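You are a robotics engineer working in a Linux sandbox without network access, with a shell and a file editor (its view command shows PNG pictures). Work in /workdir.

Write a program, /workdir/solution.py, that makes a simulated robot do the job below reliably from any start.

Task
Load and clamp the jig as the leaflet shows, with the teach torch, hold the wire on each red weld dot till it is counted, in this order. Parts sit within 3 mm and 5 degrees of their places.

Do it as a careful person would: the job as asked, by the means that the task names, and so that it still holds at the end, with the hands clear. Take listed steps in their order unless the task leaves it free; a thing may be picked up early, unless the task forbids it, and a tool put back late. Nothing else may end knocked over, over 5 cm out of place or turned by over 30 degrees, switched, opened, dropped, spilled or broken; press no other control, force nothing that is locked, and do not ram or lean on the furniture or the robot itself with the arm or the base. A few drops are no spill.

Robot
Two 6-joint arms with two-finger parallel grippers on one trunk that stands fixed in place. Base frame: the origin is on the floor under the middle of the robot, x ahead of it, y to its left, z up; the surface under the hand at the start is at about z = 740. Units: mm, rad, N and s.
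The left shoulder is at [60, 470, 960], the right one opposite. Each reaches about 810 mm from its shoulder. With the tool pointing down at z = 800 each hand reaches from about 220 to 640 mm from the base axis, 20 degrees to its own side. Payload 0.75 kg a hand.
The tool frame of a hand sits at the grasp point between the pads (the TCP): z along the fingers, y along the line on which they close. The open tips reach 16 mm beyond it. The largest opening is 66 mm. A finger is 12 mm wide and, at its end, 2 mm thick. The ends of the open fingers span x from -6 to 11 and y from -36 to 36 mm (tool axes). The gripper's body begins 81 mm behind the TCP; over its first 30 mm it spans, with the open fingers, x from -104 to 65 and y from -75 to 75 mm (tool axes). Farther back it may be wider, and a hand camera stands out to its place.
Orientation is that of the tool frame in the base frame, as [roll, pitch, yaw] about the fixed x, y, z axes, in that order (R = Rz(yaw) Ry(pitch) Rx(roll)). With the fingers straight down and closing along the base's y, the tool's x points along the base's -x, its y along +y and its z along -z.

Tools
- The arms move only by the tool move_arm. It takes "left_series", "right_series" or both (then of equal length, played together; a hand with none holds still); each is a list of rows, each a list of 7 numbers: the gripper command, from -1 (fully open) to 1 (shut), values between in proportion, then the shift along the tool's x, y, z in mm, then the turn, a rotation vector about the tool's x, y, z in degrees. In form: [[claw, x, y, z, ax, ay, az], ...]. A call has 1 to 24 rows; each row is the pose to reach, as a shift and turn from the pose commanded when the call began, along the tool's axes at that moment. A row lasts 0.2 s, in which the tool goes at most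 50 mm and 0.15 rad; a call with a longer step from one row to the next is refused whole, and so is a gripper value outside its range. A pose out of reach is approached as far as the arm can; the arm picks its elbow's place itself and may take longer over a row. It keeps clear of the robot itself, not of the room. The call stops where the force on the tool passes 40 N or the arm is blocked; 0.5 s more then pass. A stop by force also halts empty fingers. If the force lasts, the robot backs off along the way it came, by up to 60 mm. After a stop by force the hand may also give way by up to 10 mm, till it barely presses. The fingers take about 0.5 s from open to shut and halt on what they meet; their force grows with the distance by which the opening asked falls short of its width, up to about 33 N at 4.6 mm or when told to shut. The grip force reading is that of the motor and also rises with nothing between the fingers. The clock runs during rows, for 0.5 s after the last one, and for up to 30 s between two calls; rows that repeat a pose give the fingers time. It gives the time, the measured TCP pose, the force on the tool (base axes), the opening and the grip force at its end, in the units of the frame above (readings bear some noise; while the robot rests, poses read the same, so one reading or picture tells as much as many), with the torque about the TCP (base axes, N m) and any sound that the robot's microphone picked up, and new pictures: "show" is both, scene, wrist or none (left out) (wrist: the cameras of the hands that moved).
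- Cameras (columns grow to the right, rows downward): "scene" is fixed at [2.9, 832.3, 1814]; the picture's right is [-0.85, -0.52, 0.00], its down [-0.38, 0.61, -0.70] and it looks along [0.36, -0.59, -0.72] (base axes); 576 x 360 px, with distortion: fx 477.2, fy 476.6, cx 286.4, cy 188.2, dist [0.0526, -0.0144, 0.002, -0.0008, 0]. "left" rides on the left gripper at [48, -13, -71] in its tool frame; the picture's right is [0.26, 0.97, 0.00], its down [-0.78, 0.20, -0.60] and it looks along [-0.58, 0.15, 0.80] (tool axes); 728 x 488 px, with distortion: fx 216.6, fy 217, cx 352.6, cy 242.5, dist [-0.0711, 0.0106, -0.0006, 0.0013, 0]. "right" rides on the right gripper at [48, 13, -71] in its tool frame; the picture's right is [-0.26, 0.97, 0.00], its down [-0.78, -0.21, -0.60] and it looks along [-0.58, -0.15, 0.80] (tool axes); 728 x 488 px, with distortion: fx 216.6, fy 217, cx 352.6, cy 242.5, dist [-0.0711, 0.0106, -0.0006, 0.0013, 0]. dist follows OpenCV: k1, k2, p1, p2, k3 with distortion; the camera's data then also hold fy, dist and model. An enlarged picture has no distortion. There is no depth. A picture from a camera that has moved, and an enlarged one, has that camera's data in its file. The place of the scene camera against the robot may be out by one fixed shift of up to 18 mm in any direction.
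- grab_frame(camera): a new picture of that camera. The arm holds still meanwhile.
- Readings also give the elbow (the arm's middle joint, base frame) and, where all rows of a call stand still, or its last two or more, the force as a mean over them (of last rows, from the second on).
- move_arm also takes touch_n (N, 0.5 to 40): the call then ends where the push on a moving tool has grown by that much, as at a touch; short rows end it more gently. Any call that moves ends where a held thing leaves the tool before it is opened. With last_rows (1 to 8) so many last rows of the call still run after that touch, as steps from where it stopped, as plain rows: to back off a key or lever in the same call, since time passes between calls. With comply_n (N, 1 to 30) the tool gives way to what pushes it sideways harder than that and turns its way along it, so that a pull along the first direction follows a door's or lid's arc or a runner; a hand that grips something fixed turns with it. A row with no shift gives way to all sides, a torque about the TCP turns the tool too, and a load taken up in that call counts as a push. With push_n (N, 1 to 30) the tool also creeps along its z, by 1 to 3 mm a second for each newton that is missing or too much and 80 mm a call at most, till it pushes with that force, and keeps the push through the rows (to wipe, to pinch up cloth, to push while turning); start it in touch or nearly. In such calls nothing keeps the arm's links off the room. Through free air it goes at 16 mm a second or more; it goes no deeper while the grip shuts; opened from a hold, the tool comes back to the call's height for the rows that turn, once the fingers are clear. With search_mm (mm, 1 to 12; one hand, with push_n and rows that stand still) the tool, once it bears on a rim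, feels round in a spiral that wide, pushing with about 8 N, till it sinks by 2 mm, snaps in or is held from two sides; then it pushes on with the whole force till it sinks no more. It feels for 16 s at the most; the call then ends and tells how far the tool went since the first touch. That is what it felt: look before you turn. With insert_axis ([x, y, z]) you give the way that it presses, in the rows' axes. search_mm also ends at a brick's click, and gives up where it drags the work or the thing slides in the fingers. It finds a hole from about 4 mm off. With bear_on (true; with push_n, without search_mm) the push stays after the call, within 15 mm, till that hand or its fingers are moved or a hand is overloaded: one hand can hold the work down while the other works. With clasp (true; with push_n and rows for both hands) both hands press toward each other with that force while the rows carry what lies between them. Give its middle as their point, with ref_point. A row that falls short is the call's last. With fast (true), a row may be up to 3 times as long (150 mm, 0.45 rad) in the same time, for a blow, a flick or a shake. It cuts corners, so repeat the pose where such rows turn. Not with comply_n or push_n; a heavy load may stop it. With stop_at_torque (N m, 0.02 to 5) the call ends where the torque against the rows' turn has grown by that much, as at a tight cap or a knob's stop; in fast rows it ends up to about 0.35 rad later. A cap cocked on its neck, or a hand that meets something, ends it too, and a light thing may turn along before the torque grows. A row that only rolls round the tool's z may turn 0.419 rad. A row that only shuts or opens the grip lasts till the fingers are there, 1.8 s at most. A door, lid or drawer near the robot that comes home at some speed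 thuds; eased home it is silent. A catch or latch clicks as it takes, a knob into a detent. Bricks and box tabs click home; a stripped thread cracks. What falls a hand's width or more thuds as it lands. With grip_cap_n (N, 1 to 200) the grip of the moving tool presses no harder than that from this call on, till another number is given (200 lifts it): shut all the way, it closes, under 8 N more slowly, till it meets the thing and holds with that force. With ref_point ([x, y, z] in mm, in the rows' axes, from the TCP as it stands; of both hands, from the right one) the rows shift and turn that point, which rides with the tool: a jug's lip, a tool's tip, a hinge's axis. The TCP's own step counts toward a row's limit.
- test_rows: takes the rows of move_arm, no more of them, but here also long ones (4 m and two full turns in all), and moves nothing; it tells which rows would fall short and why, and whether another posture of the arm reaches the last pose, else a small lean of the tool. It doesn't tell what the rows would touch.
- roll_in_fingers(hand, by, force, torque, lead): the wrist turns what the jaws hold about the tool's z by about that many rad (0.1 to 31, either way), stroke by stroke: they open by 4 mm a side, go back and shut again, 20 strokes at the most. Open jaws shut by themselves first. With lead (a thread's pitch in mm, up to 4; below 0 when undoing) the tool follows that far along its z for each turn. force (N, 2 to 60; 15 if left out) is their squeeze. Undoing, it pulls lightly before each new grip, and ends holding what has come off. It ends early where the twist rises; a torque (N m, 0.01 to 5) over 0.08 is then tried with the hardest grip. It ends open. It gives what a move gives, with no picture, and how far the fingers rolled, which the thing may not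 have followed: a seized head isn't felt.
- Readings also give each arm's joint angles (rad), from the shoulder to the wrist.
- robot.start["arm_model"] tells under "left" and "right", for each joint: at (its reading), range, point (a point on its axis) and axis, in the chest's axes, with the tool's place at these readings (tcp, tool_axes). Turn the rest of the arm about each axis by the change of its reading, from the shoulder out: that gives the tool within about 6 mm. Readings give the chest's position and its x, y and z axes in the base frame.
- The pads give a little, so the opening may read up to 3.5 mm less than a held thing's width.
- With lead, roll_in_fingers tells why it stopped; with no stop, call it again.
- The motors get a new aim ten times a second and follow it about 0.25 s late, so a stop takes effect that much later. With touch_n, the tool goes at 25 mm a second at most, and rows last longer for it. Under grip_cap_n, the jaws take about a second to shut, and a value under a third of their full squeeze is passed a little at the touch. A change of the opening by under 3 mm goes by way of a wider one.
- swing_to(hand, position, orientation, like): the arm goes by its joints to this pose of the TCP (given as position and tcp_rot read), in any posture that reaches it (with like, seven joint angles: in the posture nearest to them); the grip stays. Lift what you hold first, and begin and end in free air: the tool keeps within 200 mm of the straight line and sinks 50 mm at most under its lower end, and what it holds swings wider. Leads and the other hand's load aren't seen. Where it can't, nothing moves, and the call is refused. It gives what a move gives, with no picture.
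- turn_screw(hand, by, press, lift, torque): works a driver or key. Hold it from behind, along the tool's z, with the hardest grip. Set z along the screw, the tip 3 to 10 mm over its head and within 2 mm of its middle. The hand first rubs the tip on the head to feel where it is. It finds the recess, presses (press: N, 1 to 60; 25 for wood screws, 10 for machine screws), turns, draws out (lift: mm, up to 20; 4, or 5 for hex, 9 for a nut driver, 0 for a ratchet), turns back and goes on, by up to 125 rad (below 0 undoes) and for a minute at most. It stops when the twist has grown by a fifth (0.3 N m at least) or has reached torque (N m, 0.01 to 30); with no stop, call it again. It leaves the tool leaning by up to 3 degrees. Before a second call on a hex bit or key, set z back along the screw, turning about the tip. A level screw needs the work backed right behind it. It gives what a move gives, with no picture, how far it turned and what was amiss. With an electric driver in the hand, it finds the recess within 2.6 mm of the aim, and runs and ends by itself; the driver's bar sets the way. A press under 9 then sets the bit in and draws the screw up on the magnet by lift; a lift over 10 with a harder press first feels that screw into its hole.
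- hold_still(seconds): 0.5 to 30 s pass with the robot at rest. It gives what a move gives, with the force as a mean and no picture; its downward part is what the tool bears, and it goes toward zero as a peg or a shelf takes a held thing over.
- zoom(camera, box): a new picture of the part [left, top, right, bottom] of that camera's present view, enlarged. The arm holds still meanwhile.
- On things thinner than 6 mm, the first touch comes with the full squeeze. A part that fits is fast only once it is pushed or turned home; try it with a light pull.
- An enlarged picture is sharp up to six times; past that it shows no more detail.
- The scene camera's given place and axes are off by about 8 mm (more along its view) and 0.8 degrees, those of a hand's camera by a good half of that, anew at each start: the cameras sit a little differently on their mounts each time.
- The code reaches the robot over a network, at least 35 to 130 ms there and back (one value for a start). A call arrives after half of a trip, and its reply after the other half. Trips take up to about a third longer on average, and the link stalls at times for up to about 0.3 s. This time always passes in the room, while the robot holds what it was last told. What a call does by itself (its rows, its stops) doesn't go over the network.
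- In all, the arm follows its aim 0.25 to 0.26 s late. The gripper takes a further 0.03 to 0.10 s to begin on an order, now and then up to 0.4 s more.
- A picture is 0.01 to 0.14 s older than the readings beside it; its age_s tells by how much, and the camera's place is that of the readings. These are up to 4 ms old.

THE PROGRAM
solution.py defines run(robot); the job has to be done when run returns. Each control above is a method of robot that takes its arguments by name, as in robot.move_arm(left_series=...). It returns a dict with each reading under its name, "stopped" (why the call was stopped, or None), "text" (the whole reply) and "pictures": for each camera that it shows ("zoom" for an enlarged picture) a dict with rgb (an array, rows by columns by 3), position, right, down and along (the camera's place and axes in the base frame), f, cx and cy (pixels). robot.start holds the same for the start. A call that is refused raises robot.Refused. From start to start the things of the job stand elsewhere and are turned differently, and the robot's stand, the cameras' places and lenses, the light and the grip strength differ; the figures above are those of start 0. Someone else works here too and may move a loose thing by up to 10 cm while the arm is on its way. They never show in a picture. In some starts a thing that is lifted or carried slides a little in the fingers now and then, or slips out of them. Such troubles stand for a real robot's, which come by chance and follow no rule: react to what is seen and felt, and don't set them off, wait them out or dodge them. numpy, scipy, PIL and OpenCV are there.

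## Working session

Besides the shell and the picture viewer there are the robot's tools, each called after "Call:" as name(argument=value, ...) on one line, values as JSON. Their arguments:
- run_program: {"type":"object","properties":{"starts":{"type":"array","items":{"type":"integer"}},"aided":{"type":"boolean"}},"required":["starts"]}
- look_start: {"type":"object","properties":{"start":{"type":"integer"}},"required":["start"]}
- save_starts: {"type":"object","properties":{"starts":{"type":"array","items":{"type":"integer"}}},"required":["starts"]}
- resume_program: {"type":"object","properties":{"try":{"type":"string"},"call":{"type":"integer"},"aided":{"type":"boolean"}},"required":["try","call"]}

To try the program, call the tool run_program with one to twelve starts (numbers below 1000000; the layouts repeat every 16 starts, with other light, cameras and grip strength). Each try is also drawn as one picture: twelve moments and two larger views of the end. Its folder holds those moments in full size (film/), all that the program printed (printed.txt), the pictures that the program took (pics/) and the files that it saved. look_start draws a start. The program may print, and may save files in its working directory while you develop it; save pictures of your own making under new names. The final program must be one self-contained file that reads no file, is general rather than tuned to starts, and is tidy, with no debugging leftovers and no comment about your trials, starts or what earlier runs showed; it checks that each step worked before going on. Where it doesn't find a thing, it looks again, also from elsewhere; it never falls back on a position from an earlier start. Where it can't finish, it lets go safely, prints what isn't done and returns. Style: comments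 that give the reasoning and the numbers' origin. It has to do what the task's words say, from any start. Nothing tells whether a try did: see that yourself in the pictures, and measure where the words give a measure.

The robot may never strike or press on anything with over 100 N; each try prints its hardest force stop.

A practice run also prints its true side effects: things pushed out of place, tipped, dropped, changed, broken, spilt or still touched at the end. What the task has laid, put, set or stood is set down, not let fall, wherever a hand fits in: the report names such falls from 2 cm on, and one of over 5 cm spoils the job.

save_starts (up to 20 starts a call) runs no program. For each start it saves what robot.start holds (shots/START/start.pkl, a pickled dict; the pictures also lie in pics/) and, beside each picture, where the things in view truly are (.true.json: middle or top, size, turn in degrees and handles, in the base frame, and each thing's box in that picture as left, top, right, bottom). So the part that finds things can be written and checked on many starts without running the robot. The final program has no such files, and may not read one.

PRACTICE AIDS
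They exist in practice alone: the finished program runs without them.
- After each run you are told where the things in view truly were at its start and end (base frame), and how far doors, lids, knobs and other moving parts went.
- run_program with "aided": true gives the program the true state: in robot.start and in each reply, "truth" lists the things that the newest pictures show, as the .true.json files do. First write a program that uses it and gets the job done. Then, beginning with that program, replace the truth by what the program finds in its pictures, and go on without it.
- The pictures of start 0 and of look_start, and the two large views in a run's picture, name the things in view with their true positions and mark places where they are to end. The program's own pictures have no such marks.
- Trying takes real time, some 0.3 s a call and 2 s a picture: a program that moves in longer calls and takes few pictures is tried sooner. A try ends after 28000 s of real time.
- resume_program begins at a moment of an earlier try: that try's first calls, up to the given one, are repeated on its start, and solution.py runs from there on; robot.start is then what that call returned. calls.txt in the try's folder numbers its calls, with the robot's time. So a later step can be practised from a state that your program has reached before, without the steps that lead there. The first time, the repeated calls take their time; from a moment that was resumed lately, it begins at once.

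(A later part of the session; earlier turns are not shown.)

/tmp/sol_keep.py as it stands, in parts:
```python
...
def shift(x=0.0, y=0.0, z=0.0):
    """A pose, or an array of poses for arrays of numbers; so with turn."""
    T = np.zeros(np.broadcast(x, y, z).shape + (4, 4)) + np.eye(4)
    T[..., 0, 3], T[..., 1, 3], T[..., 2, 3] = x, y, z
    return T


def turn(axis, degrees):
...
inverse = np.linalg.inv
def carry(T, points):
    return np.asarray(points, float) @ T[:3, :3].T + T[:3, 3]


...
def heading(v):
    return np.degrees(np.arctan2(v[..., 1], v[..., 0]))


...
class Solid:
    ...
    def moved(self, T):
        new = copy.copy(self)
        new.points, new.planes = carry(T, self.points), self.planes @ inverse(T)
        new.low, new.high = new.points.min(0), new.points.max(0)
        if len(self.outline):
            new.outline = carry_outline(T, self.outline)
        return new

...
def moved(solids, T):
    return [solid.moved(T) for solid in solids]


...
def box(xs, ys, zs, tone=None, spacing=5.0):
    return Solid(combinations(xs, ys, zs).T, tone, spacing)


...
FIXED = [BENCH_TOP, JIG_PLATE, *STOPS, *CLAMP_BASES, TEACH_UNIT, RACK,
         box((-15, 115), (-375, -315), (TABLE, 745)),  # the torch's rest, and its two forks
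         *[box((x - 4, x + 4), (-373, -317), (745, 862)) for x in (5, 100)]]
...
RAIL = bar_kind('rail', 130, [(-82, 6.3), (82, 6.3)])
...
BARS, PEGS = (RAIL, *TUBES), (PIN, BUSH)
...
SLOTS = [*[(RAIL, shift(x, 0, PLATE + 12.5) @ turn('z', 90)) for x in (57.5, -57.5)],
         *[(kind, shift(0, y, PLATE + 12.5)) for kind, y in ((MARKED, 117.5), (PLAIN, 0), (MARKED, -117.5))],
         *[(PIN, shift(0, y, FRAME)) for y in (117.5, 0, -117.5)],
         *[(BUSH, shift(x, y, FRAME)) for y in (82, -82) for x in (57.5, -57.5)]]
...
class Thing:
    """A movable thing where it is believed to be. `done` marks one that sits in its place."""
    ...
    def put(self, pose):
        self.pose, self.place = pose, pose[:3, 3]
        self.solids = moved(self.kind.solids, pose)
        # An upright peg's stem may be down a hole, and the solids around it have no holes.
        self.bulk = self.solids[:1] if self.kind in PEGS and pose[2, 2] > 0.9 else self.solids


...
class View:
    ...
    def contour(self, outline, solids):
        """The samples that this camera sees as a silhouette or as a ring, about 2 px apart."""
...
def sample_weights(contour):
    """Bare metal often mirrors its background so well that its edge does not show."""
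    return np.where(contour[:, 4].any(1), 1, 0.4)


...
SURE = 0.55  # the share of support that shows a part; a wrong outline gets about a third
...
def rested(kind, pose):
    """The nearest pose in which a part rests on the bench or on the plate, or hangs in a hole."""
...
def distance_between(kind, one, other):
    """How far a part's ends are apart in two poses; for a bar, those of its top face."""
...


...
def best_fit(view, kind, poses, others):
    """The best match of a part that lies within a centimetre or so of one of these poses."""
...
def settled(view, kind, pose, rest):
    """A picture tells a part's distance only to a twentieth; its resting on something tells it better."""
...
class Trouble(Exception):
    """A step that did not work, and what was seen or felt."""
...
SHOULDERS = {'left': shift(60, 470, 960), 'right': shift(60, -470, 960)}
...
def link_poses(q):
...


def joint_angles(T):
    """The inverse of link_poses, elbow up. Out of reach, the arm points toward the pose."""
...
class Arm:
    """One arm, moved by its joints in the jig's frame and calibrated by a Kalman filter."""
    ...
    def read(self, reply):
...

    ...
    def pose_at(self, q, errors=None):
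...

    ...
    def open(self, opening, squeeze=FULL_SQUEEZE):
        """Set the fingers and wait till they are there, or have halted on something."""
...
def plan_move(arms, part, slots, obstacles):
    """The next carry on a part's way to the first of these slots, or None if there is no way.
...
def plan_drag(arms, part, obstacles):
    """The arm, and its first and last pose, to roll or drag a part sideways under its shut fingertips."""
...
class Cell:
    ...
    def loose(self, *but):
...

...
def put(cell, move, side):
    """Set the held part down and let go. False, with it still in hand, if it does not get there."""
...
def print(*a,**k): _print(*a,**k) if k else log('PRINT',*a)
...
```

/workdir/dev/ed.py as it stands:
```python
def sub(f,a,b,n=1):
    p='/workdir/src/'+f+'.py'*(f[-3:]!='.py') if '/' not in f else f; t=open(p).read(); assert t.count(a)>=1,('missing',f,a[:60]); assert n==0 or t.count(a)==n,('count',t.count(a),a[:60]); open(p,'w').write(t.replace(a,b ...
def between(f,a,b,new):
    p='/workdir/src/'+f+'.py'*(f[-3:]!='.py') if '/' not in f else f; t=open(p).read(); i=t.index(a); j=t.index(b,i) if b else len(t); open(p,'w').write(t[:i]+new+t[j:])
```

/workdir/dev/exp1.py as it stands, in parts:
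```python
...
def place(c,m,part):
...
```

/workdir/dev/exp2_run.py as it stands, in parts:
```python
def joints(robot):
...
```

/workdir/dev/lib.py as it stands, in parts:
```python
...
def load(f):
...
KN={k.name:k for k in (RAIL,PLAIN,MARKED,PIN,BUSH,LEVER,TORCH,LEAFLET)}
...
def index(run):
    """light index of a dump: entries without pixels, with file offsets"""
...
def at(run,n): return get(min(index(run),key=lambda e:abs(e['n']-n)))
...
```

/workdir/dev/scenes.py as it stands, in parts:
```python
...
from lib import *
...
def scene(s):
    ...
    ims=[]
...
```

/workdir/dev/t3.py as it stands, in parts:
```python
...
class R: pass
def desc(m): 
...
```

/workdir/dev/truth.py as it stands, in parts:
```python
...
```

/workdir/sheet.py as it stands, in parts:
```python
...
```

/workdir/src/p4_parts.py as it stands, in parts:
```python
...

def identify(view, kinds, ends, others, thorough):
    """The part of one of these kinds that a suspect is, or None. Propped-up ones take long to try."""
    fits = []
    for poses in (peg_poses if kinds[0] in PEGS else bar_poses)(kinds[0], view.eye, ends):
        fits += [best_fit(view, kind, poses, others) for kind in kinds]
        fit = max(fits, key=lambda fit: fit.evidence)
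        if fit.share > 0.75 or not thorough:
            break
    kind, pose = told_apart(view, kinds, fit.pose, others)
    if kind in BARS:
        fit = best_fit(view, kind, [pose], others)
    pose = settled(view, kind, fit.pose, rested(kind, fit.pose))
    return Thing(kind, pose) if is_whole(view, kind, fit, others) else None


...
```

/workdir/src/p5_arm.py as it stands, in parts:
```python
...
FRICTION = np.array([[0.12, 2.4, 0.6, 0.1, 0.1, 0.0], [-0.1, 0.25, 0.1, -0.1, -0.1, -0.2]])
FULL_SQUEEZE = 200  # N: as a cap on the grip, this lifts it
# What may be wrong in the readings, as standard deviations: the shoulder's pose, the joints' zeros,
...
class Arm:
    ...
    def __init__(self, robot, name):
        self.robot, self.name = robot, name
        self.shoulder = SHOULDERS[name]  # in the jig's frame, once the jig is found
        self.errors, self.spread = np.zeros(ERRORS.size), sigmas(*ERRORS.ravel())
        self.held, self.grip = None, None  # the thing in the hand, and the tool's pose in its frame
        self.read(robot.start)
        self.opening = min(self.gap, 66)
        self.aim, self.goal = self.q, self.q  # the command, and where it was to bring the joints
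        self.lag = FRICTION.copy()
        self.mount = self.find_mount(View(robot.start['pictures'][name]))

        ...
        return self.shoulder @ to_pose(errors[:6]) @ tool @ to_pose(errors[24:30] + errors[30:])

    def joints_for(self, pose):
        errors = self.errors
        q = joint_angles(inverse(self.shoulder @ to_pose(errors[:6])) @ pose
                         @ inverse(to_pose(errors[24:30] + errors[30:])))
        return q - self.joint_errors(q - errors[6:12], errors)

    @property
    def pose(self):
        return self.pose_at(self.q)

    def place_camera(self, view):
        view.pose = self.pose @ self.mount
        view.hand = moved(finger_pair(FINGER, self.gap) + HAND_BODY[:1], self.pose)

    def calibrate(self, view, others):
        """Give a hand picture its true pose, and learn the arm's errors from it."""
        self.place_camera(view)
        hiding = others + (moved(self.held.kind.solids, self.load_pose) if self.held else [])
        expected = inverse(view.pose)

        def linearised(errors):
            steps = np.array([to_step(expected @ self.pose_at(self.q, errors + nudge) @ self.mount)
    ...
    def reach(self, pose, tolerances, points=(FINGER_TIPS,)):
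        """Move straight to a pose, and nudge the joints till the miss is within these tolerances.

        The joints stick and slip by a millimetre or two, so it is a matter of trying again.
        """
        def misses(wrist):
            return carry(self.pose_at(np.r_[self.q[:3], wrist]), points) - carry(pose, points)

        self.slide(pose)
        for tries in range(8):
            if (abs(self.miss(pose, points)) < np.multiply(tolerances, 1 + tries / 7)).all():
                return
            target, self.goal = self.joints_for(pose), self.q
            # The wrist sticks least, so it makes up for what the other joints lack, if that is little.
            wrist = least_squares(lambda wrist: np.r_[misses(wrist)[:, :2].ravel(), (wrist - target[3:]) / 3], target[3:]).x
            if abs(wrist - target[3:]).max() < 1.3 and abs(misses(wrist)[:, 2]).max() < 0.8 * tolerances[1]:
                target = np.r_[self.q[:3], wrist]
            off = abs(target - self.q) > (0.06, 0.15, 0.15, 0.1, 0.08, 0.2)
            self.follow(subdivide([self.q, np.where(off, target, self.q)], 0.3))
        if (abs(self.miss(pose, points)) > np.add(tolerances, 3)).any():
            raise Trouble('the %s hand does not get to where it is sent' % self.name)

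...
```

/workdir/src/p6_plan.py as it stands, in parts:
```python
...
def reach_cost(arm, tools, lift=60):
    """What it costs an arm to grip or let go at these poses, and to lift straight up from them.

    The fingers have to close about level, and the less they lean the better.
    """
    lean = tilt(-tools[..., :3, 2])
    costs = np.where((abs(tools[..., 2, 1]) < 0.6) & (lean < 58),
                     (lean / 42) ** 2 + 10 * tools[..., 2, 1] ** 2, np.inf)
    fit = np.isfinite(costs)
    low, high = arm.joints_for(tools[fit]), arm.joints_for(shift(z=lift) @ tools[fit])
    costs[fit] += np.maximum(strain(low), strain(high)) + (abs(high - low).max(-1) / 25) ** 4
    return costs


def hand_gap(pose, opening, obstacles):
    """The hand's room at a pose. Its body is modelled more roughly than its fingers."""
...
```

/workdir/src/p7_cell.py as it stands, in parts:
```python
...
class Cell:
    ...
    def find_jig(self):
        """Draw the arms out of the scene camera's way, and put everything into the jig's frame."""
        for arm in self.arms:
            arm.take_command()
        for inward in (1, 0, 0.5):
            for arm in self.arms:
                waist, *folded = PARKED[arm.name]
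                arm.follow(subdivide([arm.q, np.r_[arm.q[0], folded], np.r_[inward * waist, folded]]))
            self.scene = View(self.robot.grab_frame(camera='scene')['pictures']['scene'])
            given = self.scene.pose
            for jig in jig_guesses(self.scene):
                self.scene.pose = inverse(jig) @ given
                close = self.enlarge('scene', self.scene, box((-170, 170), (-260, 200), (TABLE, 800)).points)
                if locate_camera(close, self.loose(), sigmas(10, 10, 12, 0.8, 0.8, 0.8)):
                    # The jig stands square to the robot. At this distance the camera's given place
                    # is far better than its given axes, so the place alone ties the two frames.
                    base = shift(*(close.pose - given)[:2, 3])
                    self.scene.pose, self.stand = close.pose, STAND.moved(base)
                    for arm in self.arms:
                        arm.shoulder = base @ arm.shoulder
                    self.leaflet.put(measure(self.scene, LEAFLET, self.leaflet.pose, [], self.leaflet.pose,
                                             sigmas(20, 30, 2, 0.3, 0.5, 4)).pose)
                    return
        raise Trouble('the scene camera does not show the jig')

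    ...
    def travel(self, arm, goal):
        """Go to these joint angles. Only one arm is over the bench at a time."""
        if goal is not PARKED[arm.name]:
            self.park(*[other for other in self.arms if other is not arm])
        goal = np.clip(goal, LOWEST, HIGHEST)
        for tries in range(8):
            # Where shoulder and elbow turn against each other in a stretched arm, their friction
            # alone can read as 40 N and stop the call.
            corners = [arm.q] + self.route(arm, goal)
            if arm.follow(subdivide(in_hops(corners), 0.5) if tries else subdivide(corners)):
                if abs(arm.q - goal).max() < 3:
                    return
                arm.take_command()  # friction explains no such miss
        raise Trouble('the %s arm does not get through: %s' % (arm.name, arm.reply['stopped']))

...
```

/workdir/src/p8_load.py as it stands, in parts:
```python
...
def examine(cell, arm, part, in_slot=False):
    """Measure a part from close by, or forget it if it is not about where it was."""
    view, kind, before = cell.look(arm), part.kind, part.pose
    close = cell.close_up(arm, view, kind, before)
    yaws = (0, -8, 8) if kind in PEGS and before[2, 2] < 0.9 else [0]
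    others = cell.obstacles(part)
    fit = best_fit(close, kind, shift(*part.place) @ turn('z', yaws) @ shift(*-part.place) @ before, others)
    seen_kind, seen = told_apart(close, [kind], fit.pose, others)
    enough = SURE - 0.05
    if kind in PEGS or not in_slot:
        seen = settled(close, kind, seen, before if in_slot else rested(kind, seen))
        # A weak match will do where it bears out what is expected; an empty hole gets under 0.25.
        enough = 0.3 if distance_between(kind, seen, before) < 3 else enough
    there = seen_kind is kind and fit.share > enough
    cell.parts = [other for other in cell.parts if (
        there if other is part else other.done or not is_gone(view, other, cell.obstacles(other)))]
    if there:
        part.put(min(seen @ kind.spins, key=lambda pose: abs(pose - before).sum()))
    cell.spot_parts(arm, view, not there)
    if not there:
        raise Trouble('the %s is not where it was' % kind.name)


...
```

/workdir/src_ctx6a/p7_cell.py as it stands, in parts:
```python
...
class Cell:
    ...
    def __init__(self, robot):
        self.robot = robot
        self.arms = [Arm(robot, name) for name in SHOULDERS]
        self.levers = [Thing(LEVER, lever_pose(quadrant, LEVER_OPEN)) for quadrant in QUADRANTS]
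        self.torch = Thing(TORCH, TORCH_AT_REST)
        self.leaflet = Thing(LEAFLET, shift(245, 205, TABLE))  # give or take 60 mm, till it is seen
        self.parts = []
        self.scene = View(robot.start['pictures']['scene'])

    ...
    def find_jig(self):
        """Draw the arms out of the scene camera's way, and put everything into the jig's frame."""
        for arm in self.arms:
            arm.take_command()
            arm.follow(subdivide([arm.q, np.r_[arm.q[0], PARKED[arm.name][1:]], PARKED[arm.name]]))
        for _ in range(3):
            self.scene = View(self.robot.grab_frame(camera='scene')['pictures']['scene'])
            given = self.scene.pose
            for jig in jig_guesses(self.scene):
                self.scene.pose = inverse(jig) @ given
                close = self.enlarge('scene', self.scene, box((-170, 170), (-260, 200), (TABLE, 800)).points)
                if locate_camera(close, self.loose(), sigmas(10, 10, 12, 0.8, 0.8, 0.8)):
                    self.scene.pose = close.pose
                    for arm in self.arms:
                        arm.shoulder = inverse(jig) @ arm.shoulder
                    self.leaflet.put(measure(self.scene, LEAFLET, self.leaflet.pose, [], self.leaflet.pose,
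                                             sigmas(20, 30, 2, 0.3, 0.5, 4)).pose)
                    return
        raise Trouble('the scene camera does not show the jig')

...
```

```bash
cd /workdir/dev; export OMP_NUM_THREADS=1 OPENBLAS_NUM_THREADS=1; cat > x.py <<'E'
from lib import *
RUNS=[r.split('/')[-1] for r in sorted(glob.glob('/workdir/runs/019_start*')+glob.glob('/workdir/runs/020_start*'))]
np.set_printoptions(precision=0)
for run in RUNS:
    J=index(run)[-1]['J']; R=pickle.load(open(f'/workdir/runs/{run}/joints.pkl','rb')); o=[]
    for side in SHOULDERS:
        D=[]
        for nm,n,aim0,q0,aims,q,held,F,pose in R:
            if nm!=side: continue
            c=carry(SHOULDERS[nm]@link_poses(aims[-1])[-1],(0,0,-60)); t=carry(pose,(0,0,-60))+(J[0],J[1],0)
            if c[0]<400 and c[2]<900: D.append(c-t)
        if D: o+=[side[0],len(D),np.mean(D,0)[[0,2]],np.std(D,0)[[0,2]]]
    print(run,J[:2],*o)
E
python x.py; grep -n "stand\b\|STAND\|crowding(\|reach_cost(" ../src/*.py | cut -c1-170
```

```text
019_start131 [480. -40.] l 74 [-3. -6.] [2. 7.] r 77 [-5.  4.] [17. 19.]
019_start132 [ 480. -140.] l 36 [3. 7.] [2. 7.] r 63 [-1.  8.] [ 1. 10.]
019_start133 [430. -90.] l 71 [-3. -1.] [ 3. 12.] r 111 [-3.  8.] [2. 6.]
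019_start136 [480. -40.] l 32 [-1.  5.] [2. 7.] r 57 [3. 5.] [1. 8.]
019_start140 [530. -90.] l 27 [-1.  4.] [1. 7.] r 120 [-0.  5.] [ 2. 10.]
019_start141 [480.  60.] l 70 [4. 5.] [2. 6.] r 42 [0. 9.] [ 2. 10.]
019_start145 [ 530. -190.] l 34 [4. 8.] [2. 8.] r 138 [-0.  2.] [ 2. 10.]
020_start130 [480. -40.] l 21 [-6.  5.] [2. 6.] r 6 [-1. -0.] [1. 1.]
020_start134 [530. -90.] l 26 [7. 9.] [3. 8.] r 124 [-3.  4.] [2. 7.]
020_start137 [ 480. -140.] l 14 [-7.  2.] [2. 9.] r 85 [-2.  8.] [1. 9.]
020_start138 [430. 110.] l 65 [-6.  4.] [3. 3.] r 28 [-11.   7.] [5. 7.]
020_start139 [ 480. -240.] l 23 [0. 1.] [ 2. 11.] r 101 [4. 4.] [2. 9.]
020_start142 [480.  60.] l 77 [1. 9.] [3. 9.] r 43 [9. 8.] [2. 6.]
020_start143 [ 430. -190.] l 7 [ 4. 10.] [1. 6.] r 354 [ -2. -22.] [ 1. 13.]
../src/p3_vision.py:12:    """A picture, its camera's pose, and the solids of the hand that stand in its way."""
../src/p6_plan.py:36:    costs = np.min([reach_cost(arm, tools) for arm in arms], 0) + awkward[:, None]
../src/p6_plan.py:38:        costs[h, s] += crowding(tools[h, s], widths[h] + 8, obstacles)
../src/p6_plan.py:50:def reach_cost(arm, tools, lift=60):
../src/p6_plan.py:70:def crowding(pose, opening, obstacles):
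../src/p6_plan.py:125:        return plan.arm.held or reach_cost(plan.arm, tool[None]) + crowding(tool, plan.width + 8, obstacles) < 7
../src/p6_plan.py:156:        return np.array([[reach_cost(arm, pose @ kind.spins @ holds[:, None]) + awkward[:, None] / 2
../src/p6_plan.py:181:            costs[grasp] += crowding(poses[at] @ kind.spins[s] @ holds[h], opening, obstacles)
../src/p6_plan.py:225:            costs = reach_cost(arm, tools, 30).mean(1)
../src/p7_cell.py:6:STAND = box((-250, 165), (-700, 700), (780, 826), spacing=200)  # under the arms, in the robot's frame
../src/p7_cell.py:20:        self.stand, self.parts = STAND, []
../src/p7_cell.py:29:        return [*FIXED, self.stand, *self.loose(*but)]
../src/p7_cell.py:60:                    self.scene.pose, self.stand = close.pose, STAND.moved(base)
../src/p8_load.py:37:    # A peg that has dropped into its hole does not stand out from the frame by its colour.
../src/p8_load.py:123:               + min(50, crowding(drag @ tool, move.width, obstacles)) + min(100, reach_cost(arm, drag @ tool[None])))
../src/p8_load.py:175:        if np.isinf(reach_cost(arm, tool[None])) or hand_gap(shift(z=3) @ tool, move.width + 3, cell.obstacles()) < -1:
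../src/p9_clamps.py:52:    costs += reach_cost(arm, strokes).mean(1)
../src/p9_clamps.py:60:                costs[i] += 2 * crowding(strokes[i, k], width + wider, around) / len(checks)
../src/pa_torch.py:61:        costs = reach_cost(arm, poses @ grip, 25) + awkward + np.where(abs(rolls + yaw) < 120, 0, np.inf)
../src/pa_torch.py:62:        cost = reach_cost(arm, tool[None])[0] + crowding(tool, 38, obstacles) + (offset / 10) ** 2
```

```bash
cd /workdir/dev; cp -r ../src ../src_ctx11a; export OMP_NUM_THREADS=1 OPENBLAS_NUM_THREADS=1; cat t3.py; cat > e.py <<'E'
from ed import *
sub('p7_cell',"STAND = box((-250, 165), (-700, 700), (780, 826), spacing=200)  # under the arms, in the robot's frame\n","")
sub('p7_cell',"self.stand, self.parts = STAND, []","self.parts = []")
sub('p7_cell',"return [*FIXED, self.stand, *self.loose(*but)]","return [*FIXED, *(arm.stand for arm in self.arms), *self.loose(*but)]")
sub('p7_cell',"""                    base = shift(*(close.pose - given)[:2, 3])
                    self.scene.pose, self.stand = close.pose, STAND.moved(base)
                    for arm in self.arms:
                        arm.shoulder = base @ arm.shoulder
""","""                    self.scene.pose = close.pose
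                    for arm in self.arms:
                        arm.shoulder = shift(*(close.pose - given)[:2, 3]) @ arm.shoulder
""")
sub('p5_arm',"FULL_SQUEEZE = 200","""# The plate under the arms, in the robot's frame, with the margin that test_rows asks of a hand.
STAND = box((-250, 178), (-700, 700), (780, 838), spacing=200)
FULL_SQUEEZE = 200""")
sub('p5_arm',"""    def place_camera(self, view):""","""    @property
    def stand(self):
        \"\"\"The robot keeps a hand off its stand by the readings, so their error near it shifts it.\"\"\"
        reading = shift(250, 0, 825) @ turn('y', 180)
        truly = self.pose_at(joint_angles(inverse(SHOULDERS[self.name]) @ reading))
        return STAND.moved(shift(*(truly - reading)[:2, 3]))

    def place_camera(self, view):""")
sub('p5_arm',"""        self.read(robot.start)
""","""        self.unreached = []  # the poses that the hand has failed to get to
        self.read(robot.start)
""")
sub('p5_arm',"""            raise Trouble('the %s hand does not get to where""","""            self.unreached.append(pose)
            raise Trouble('the %s hand does not get to where""")
sub('p7_cell',"""        raise Trouble('the %s arm does not get through""","""        arm.unreached.append(arm.pose_at(goal))
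        raise Trouble('the %s arm does not get through""")
sub('p6_plan',"""(abs(high - low).max(-1) / 25) ** 4
""","""(abs(high - low).max(-1) / 25) ** 4
    # Whatever has kept the hand from a pose is likely to do so within 80 mm and 12 degrees of it.
    for pose in arm.unreached:
        costs[fit] += 10 * np.exp(-(((tools[fit] - pose) / (0.3, 0.3, 0.3, 80)) ** 2).sum((-2, -1)))
""")
sub('p4_parts',"""def identify(view""","""def crosswise_share(fit):
    \"\"\"The support of a bar's ends, holes and marks. Its long edges fit as well when it has slid along them.\"\"\"
    weights = sample_weights(fit.contour) * (abs(fit.contour[:, 1, 0]) < 0.7)
    return weights @ fit.support / (weights.sum() + 1)


def identify(view""")
sub('p8_load',"""    enough = SURE - 0.05
    if kind in PEGS or not in_slot:
        seen = settled(close, kind, seen, before if in_slot else rested(kind, seen))
        # A weak match will do where it bears out what is expected; an empty hole gets under 0.25.
        enough = 0.3 if distance_between(kind, seen, before) < 3 else enough
    there = seen_kind is kind and fit.share > enough
""","""    if not np.allclose(seen, fit.pose):
        fit = best_fit(close, kind, [seen], others)
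    there = fit.share > SURE - 0.05
    if kind in PEGS:
        seen = settled(close, kind, fit.pose, before if in_slot else rested(kind, fit.pose))
        # A weak match will do where it bears out what is expected; an empty hole gets under 0.25.
        there |= fit.share > 0.3 and distance_between(kind, seen, before) < 3
    elif not in_slot:
        seen = settled(close, kind, fit.pose, rested(kind, fit.pose))
        there = fit.share > 0.35 and crosswise_share(fit) > SURE  # on end, its sides mirror the bench
    there &= seen_kind is kind
""")
E
python e.py; sed -n 8,36p ../src/p8_load.py
```

```text
import sys; sys.path.insert(0,'/workdir/dev')
from scenes import *
class R: pass
def desc(m): 
    g=m.grip@shift(*FINGER_TIPS); return '%s%+.0f%s'%(m.arm.name[0],np.degrees(np.arctan2(-g[0,2],-g[2,2])),'@%.0f'%g[0,3] if m.part.kind in BARS and abs(g[0,3])>1 else '')
def world(s):
    v,T,J=scene(s); lf=Thing(LEAFLET,measure(v,LEAFLET,shift(245,205,740),[],shift(245,205,740),sigmas(20,30,2,.3,.5,4)).pose)
    r=R(); r.start=pickle.load(open(f'/workdir/shots/{s}/start.pkl','rb')); arms=[Arm(r,n) for n in('left','right')]
    for a in arms: a.shoulder=shift(*-J)@a.shoulder
    parts=true_parts(T,J); oth=[Thing(LEVER,lever_pose(q,100)) for q in QUADRANTS]+[Thing(TORCH,TORCH_AT_REST),lf]
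    st=Thing(LEAFLET,shift()); st.solids=[STAND.moved(shift(*-J))]
    return arms,parts,oth+[st]
if __name__=='__main__':
  for s in map(int,sys.argv[1:]):
    arms,parts,oth=world(s)
    obs=lambda p:FIXED+sum([t.solids for t in parts+oth if t is not p],[])
    out=[]; t0=time.time()
    def go(p,slots):
        txt=''
        for i in range(4):
            m=plan_move(arms,p,slots,obs(p))
            if not m: txt+='FAIL'; break
            txt+=('(%.0f)'%m.cost if i==0 else ',')+desc(m); p.put(levelled(p.kind,m.target))
            if (distance_between(p.kind,p.pose,slots[0])<4 if slots else True): break
        return txt
    for p in parts:
        if p.kind is BUSH and abs(p.place[0])<95 and abs(p.place[1])<155: out.append('c'+go(p,[]))
    for i,(k,tg) in enumerate(SLOTS):
        c=[p for p in parts if p.kind is k and not p.done]
        if not c: continue
        p=min(c,key=lambda p:length(p.place-tg[:3,3])); out.append(k.name[:2]+go(p,[tg]+([SLOTS[1][1]] if i==0 else [])))
        p.put(tg); p.done=True
    print(s,' '.join(out),round(time.time()-t0),flush=True)
def state(run,n):
    """arms (with the run's errors), parts, other things at call n of a run"""
    d=at(run,n); J=d['J']*(1,1,0); E=pickle.load(open('/workdir/dev/errors.pkl','rb'))[run]
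    r=R(); r.start=pickle.load(open('/workdir/shots/0/start.pkl','rb')); arms=[Arm(r,n) for n in('left','right')]
    for a,e in zip(arms,E): a.shoulder=shift(*-J)@a.shoulder; a.errors=e
    th=[Thing(KN[k],p) for k,p in d['things']]; st=Thing(LEAFLET,shift()); st.solids=[STAND.moved(shift(*-J))]
    return arms,[t for t in th if t.kind in BARS+PEGS],[t for t in th if t.kind not in BARS+PEGS]+[st]

def examine(cell, arm, part, in_slot=False):
    """Measure a part from close by, or forget it if it is not about where it was."""
    view, kind, before = cell.look(arm), part.kind, part.pose
    close = cell.close_up(arm, view, kind, before)
    yaws = (0, -8, 8) if kind in PEGS and before[2, 2] < 0.9 else [0]
    others = cell.obstacles(part)
    fit = best_fit(close, kind, shift(*part.place) @ turn('z', yaws) @ shift(*-part.place) @ before, others)
    seen_kind, seen = told_apart(close, [kind], fit.pose, others)
    if not np.allclose(seen, fit.pose):
        fit = best_fit(close, kind, [seen], others)
    there = fit.share > SURE - 0.05
    if kind in PEGS:
        seen = settled(close, kind, fit.pose, before if in_slot else rested(kind, fit.pose))
        # A weak match will do where it bears out what is expected; an empty hole gets under 0.25.
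        there |= fit.share > 0.3 and distance_between(kind, seen, before) < 3
    elif not in_slot:
        seen = settled(close, kind, fit.pose, rested(kind, fit.pose))
        there = fit.share > 0.35 and crosswise_share(fit) > SURE  # on end, its sides mirror the bench
    there &= seen_kind is kind
    cell.parts = [other for other in cell.parts if (
        there if other is part else other.done or not is_gone(view, other, cell.obstacles(other)))]
    if there:
        part.put(min(seen @ kind.spins, key=lambda pose: abs(pose - before).sum()))
    cell.spot_parts(arm, view, not there)
    if not there:
        raise Trouble('the %s is not where it was' % kind.name)
```

```bash
cd /workdir/dev; export OMP_NUM_THREADS=1 OPENBLAS_NUM_THREADS=1; cat > x.py <<'E'
from t3 import *
d=at('020_start143',144); J=d['J']*(1,1,0)
r=R(); r.start=pickle.load(open('/workdir/shots/0/start.pkl','rb')); arms=[Arm(r,n) for n in('left','right')]
for a in arms: a.shoulder=shift(*-J)@a.shoulder
th=[Thing(KN[k],p) for k,p in d['things']]
P=min([t for t in th if t.kind is RAIL],key=lambda t:t.place[0]); print(P.place,heading(P.pose[:3,0]))
obs=FIXED+[a.stand for a in arms]+[s for t in th if t is not P for s in t.solids]
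p0=P.pose
for dx in (0,-10,10):
    P.put(shift(dx)@p0); t=time.time(); m=plan_move(arms,P,[SLOTS[0][1],SLOTS[1][1]],obs)
    print(dx,m and (desc(m),m.cost,(m.source@m.grip)[:3,2],m.target[:3,3]),time.time()-t)
    if not m:
        try: a,f,l=plan_drag(arms,P,obs); print(a.name,f[:3,3],l[:3,3],f[:3,2])
        except Trouble as e: print(e)
E
(python x.py; python t3.py 5 10 ) > /tmp/a.txt & python t3.py 15 0 4 > /tmp/b.txt; wait; cat /tmp/a.txt /tmp/b.txt
```

```text
[-205.88  191.59  752.5 ] 90.09773623298335
0 ('r-0', np.float64(2.637853682041168), array([-0.,  0., -1.]), array([ 57.5,   0. , 768.5])) 0.052446603775024414
-10 ('r-0', np.float64(2.222038686275482), array([-0.17, -0.  , -0.98]), array([ 57.5,   0. , 768.5])) 1.475508689880371
10 ('r-0', np.float64(1.9833415150642395), array([-0.,  0., -1.]), array([ 57.5,   0. , 768.5])) 0.045528411865234375
5 c(7)l-0 c(7)r-0 ra(11)l-48@-45 ra(9)l+20@60 ma(1)l+10 pl(10)l+10,r+10 ma(11)l+20,r+10 pi(4)l+42 pi(1)r-20 pi(1)r+10 bu(2)l+28 bu(1)r-0 bu(1)r-0 bu(2)r-20 12
10 c(8)l+20 c(7)l-20 c(7)l-0 ra(2)l-0 ra(1)l-0 ma(5)l+28 pl(1)l-0 ma(2)l+20 pi(15)l+35 pi(4)r-42 pi(2)r+20 bu(1)l+10 bu(1)l-0 buFAIL bu(1)l-0 27
15 c(7)r-0 c(7)r-0 ra(11)l-0,r-0 ra(9)l+42@45 ma(18)l-48@-25,r-0 pl(9)l-0,r-0 ma(8)l-0,r-0 pi(1)r+10 pi(1)r-20 pi(1)r+20 bu(1)r-10 bu(1)r-0 bu(1)r+10 bu(2)r-20 16
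0 c(8)r-10 c(7)r-0 ra(16)l+42@45 ra(9)l+42@45 ma(1)l-10 pl(10)l-0,r+20 ma(10)l-0,r+10 pi(3)r-42 pi(2)r+35 pi(1)r-10 bu(3)l-28 bu(2)r+20 bu(2)r+10 bu(2)r-10 11
4 c(7)r-0 ra(20)l+42@45,r-0 ra(9)l+42@45 ma(6)l-35 pl(9)l-0,r-0 ma(9)l-0,r-0 pi(2)r+35 pi(1)r-0 pi(2)r-35 bu(2)r+20 bu(1)r-0 bu(2)r-10 bu(1)r-10 11
```

```bash
cd /workdir/dev; export OMP_NUM_THREADS=1 OPENBLAS_NUM_THREADS=1; grep -n "stand\b" *.py | grep -v "^e.py\|^x.py" | head; ./build full; (python mock.py 15 LCT >/tmp/m15.txt 2>&1 & python mock.py 5 LCT >/tmp/m5.txt 2>&1; wait); for k in 15 5; do tail -3 /tmp/m$k.txt; ./lg /tmp/mock$k | grep -v " grip\| exam\| seat\| spot\|lever\| count\| wire" | cut -c1-150 | tail -16; done
```

```text
end [0, 0, 0, 0, 0, 0, 0, 0, 0, 0, 0, 0] 1088
355 MOVE pin [-71 -301 777] tilt 0 r-20 -> [0 -118 784] cost 1
377 MOVE bush [-165 90 764] tilt 0 r-10 -> [58 82 784] cost 1
399 MOVE bush [159 -120 764] tilt 0 r-0 -> [-58 82 784] cost 1
423 MOVE bush [187 -163 764] tilt 0 r-10 -> [58 -82 784] cost 1
445 MOVE bush [55 -419 764] tilt 0 r-20 -> [-58 -82 784] cost 2
471 swing right 13 [[37.0, 44.0, 63.0, -6.0, 65.0, -141.0], [37.0, 46.0, 64.0, 2.0, 71.0, -144.0]]
484 swing right 16.5 [[37.0, 45.0, 64.0, -13.0, 57.0, 42.0], [37.0, 44.0, 63.0, -7.0, 65.0, 39.0]]
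501 swing right 16.5 [[26.0, 49.0, 64.0, -2.0, 62.0, -153.0], [26.0, 44.0, 63.0, 3.0, 78.0, -155.0]]
519 swing right 16.5 [[56.0, 25.0, 111.0, 0.0, 44.0, -125.0], [56.0, 17.0, 109.0, -18.0, 46.0, -112.0]]
536 swing right 16.5 [[47.0, 16.0, 127.0, 1.0, 37.0, -133.0], [48.0, 7.0, 124.0, -17.0, 40.0, -120.0]]
550 TORCH [3.5 0 12 0 180 0] [(-74.0, 24.0), (-32.0, 24.0), (-74.0, 24.0), (-62.0, 24.0)]
553 TORCH seen c(0.58 0.1) 0.90 [0 .1 .2 -.2 0 0] 
809 TORCH seen c(0.59 0.0) 0.90 [0 -.3 -3 -.5 .1 -.1] 
811 PRINT Not done: teaching the weld dots.
811 END 1087.6000000000008 [80 4] 221 711 MB

end [0, 0, 0, 0, 0, 0, 0, 0, 0, 0, 0, 0] 1159
366 MOVE bush [-165 105 764] tilt 0 l+28 -> [58 82 784] cost 2
392 MOVE bush [-132 -106 764] tilt 0 r-0 -> [-58 82 784] cost 2
418 MOVE bush [-180 -105 764] tilt 0 r-0 -> [58 -82 784] cost 1
441 MOVE bush [107 -384 764] tilt 0 r-20 -> [-58 -82 784] cost 2
467 swing right 13 [[51.0, 49.0, 62.0, -37.0, 51.0, 70.0], [51.0, 50.0, 62.0, -23.0, 56.0, 62.0]]
481 swing right 16.5 [[44.0, 49.0, 62.0, -15.0, 41.0, 42.0], [48.0, 48.0, 61.0, -24.0, 50.0, 45.0]]
498 swing right 13 [[39.0, 45.0, 63.0, -10.0, 62.0, 43.0], [39.0, 47.0, 63.0, -2.0, 68.0, 40.0]]
512 swing right 16.5 [[39.0, 45.0, 64.0, -14.0, 56.0, -135.0], [39.0, 44.0, 64.0, -8.0, 63.0, -138.0]]
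530 swing right 16.5 [[63.0, 37.0, 88.0, 1.0, 55.0, -118.0], [63.0, 31.0, 86.0, -17.0, 56.0, -108.0]]
547 swing right 16.5 [[57.0, 27.0, 108.0, 1.0, 46.0, -124.0], [57.0, 19.0, 106.0, -17.0, 48.0, -112.0]]
561 TORCH [5.4 0 11.4 0 -173 0] [(-74.0, 24.0), (-50.0, 24.0), (-104.0, 24.0), (-68.0, 24.0)]
565 TORCH seen c(0.55 0.0) 0.90 [0 0 0 -.3 0 0] 
807 TORCH seen c(0.57 0.0) 0.90 [0 -.1 -3 0 .1 0] 
809 PRINT Not done: teaching the weld dots.
809 END 1158.9999999999989 [77 3] 237 664 MB
```

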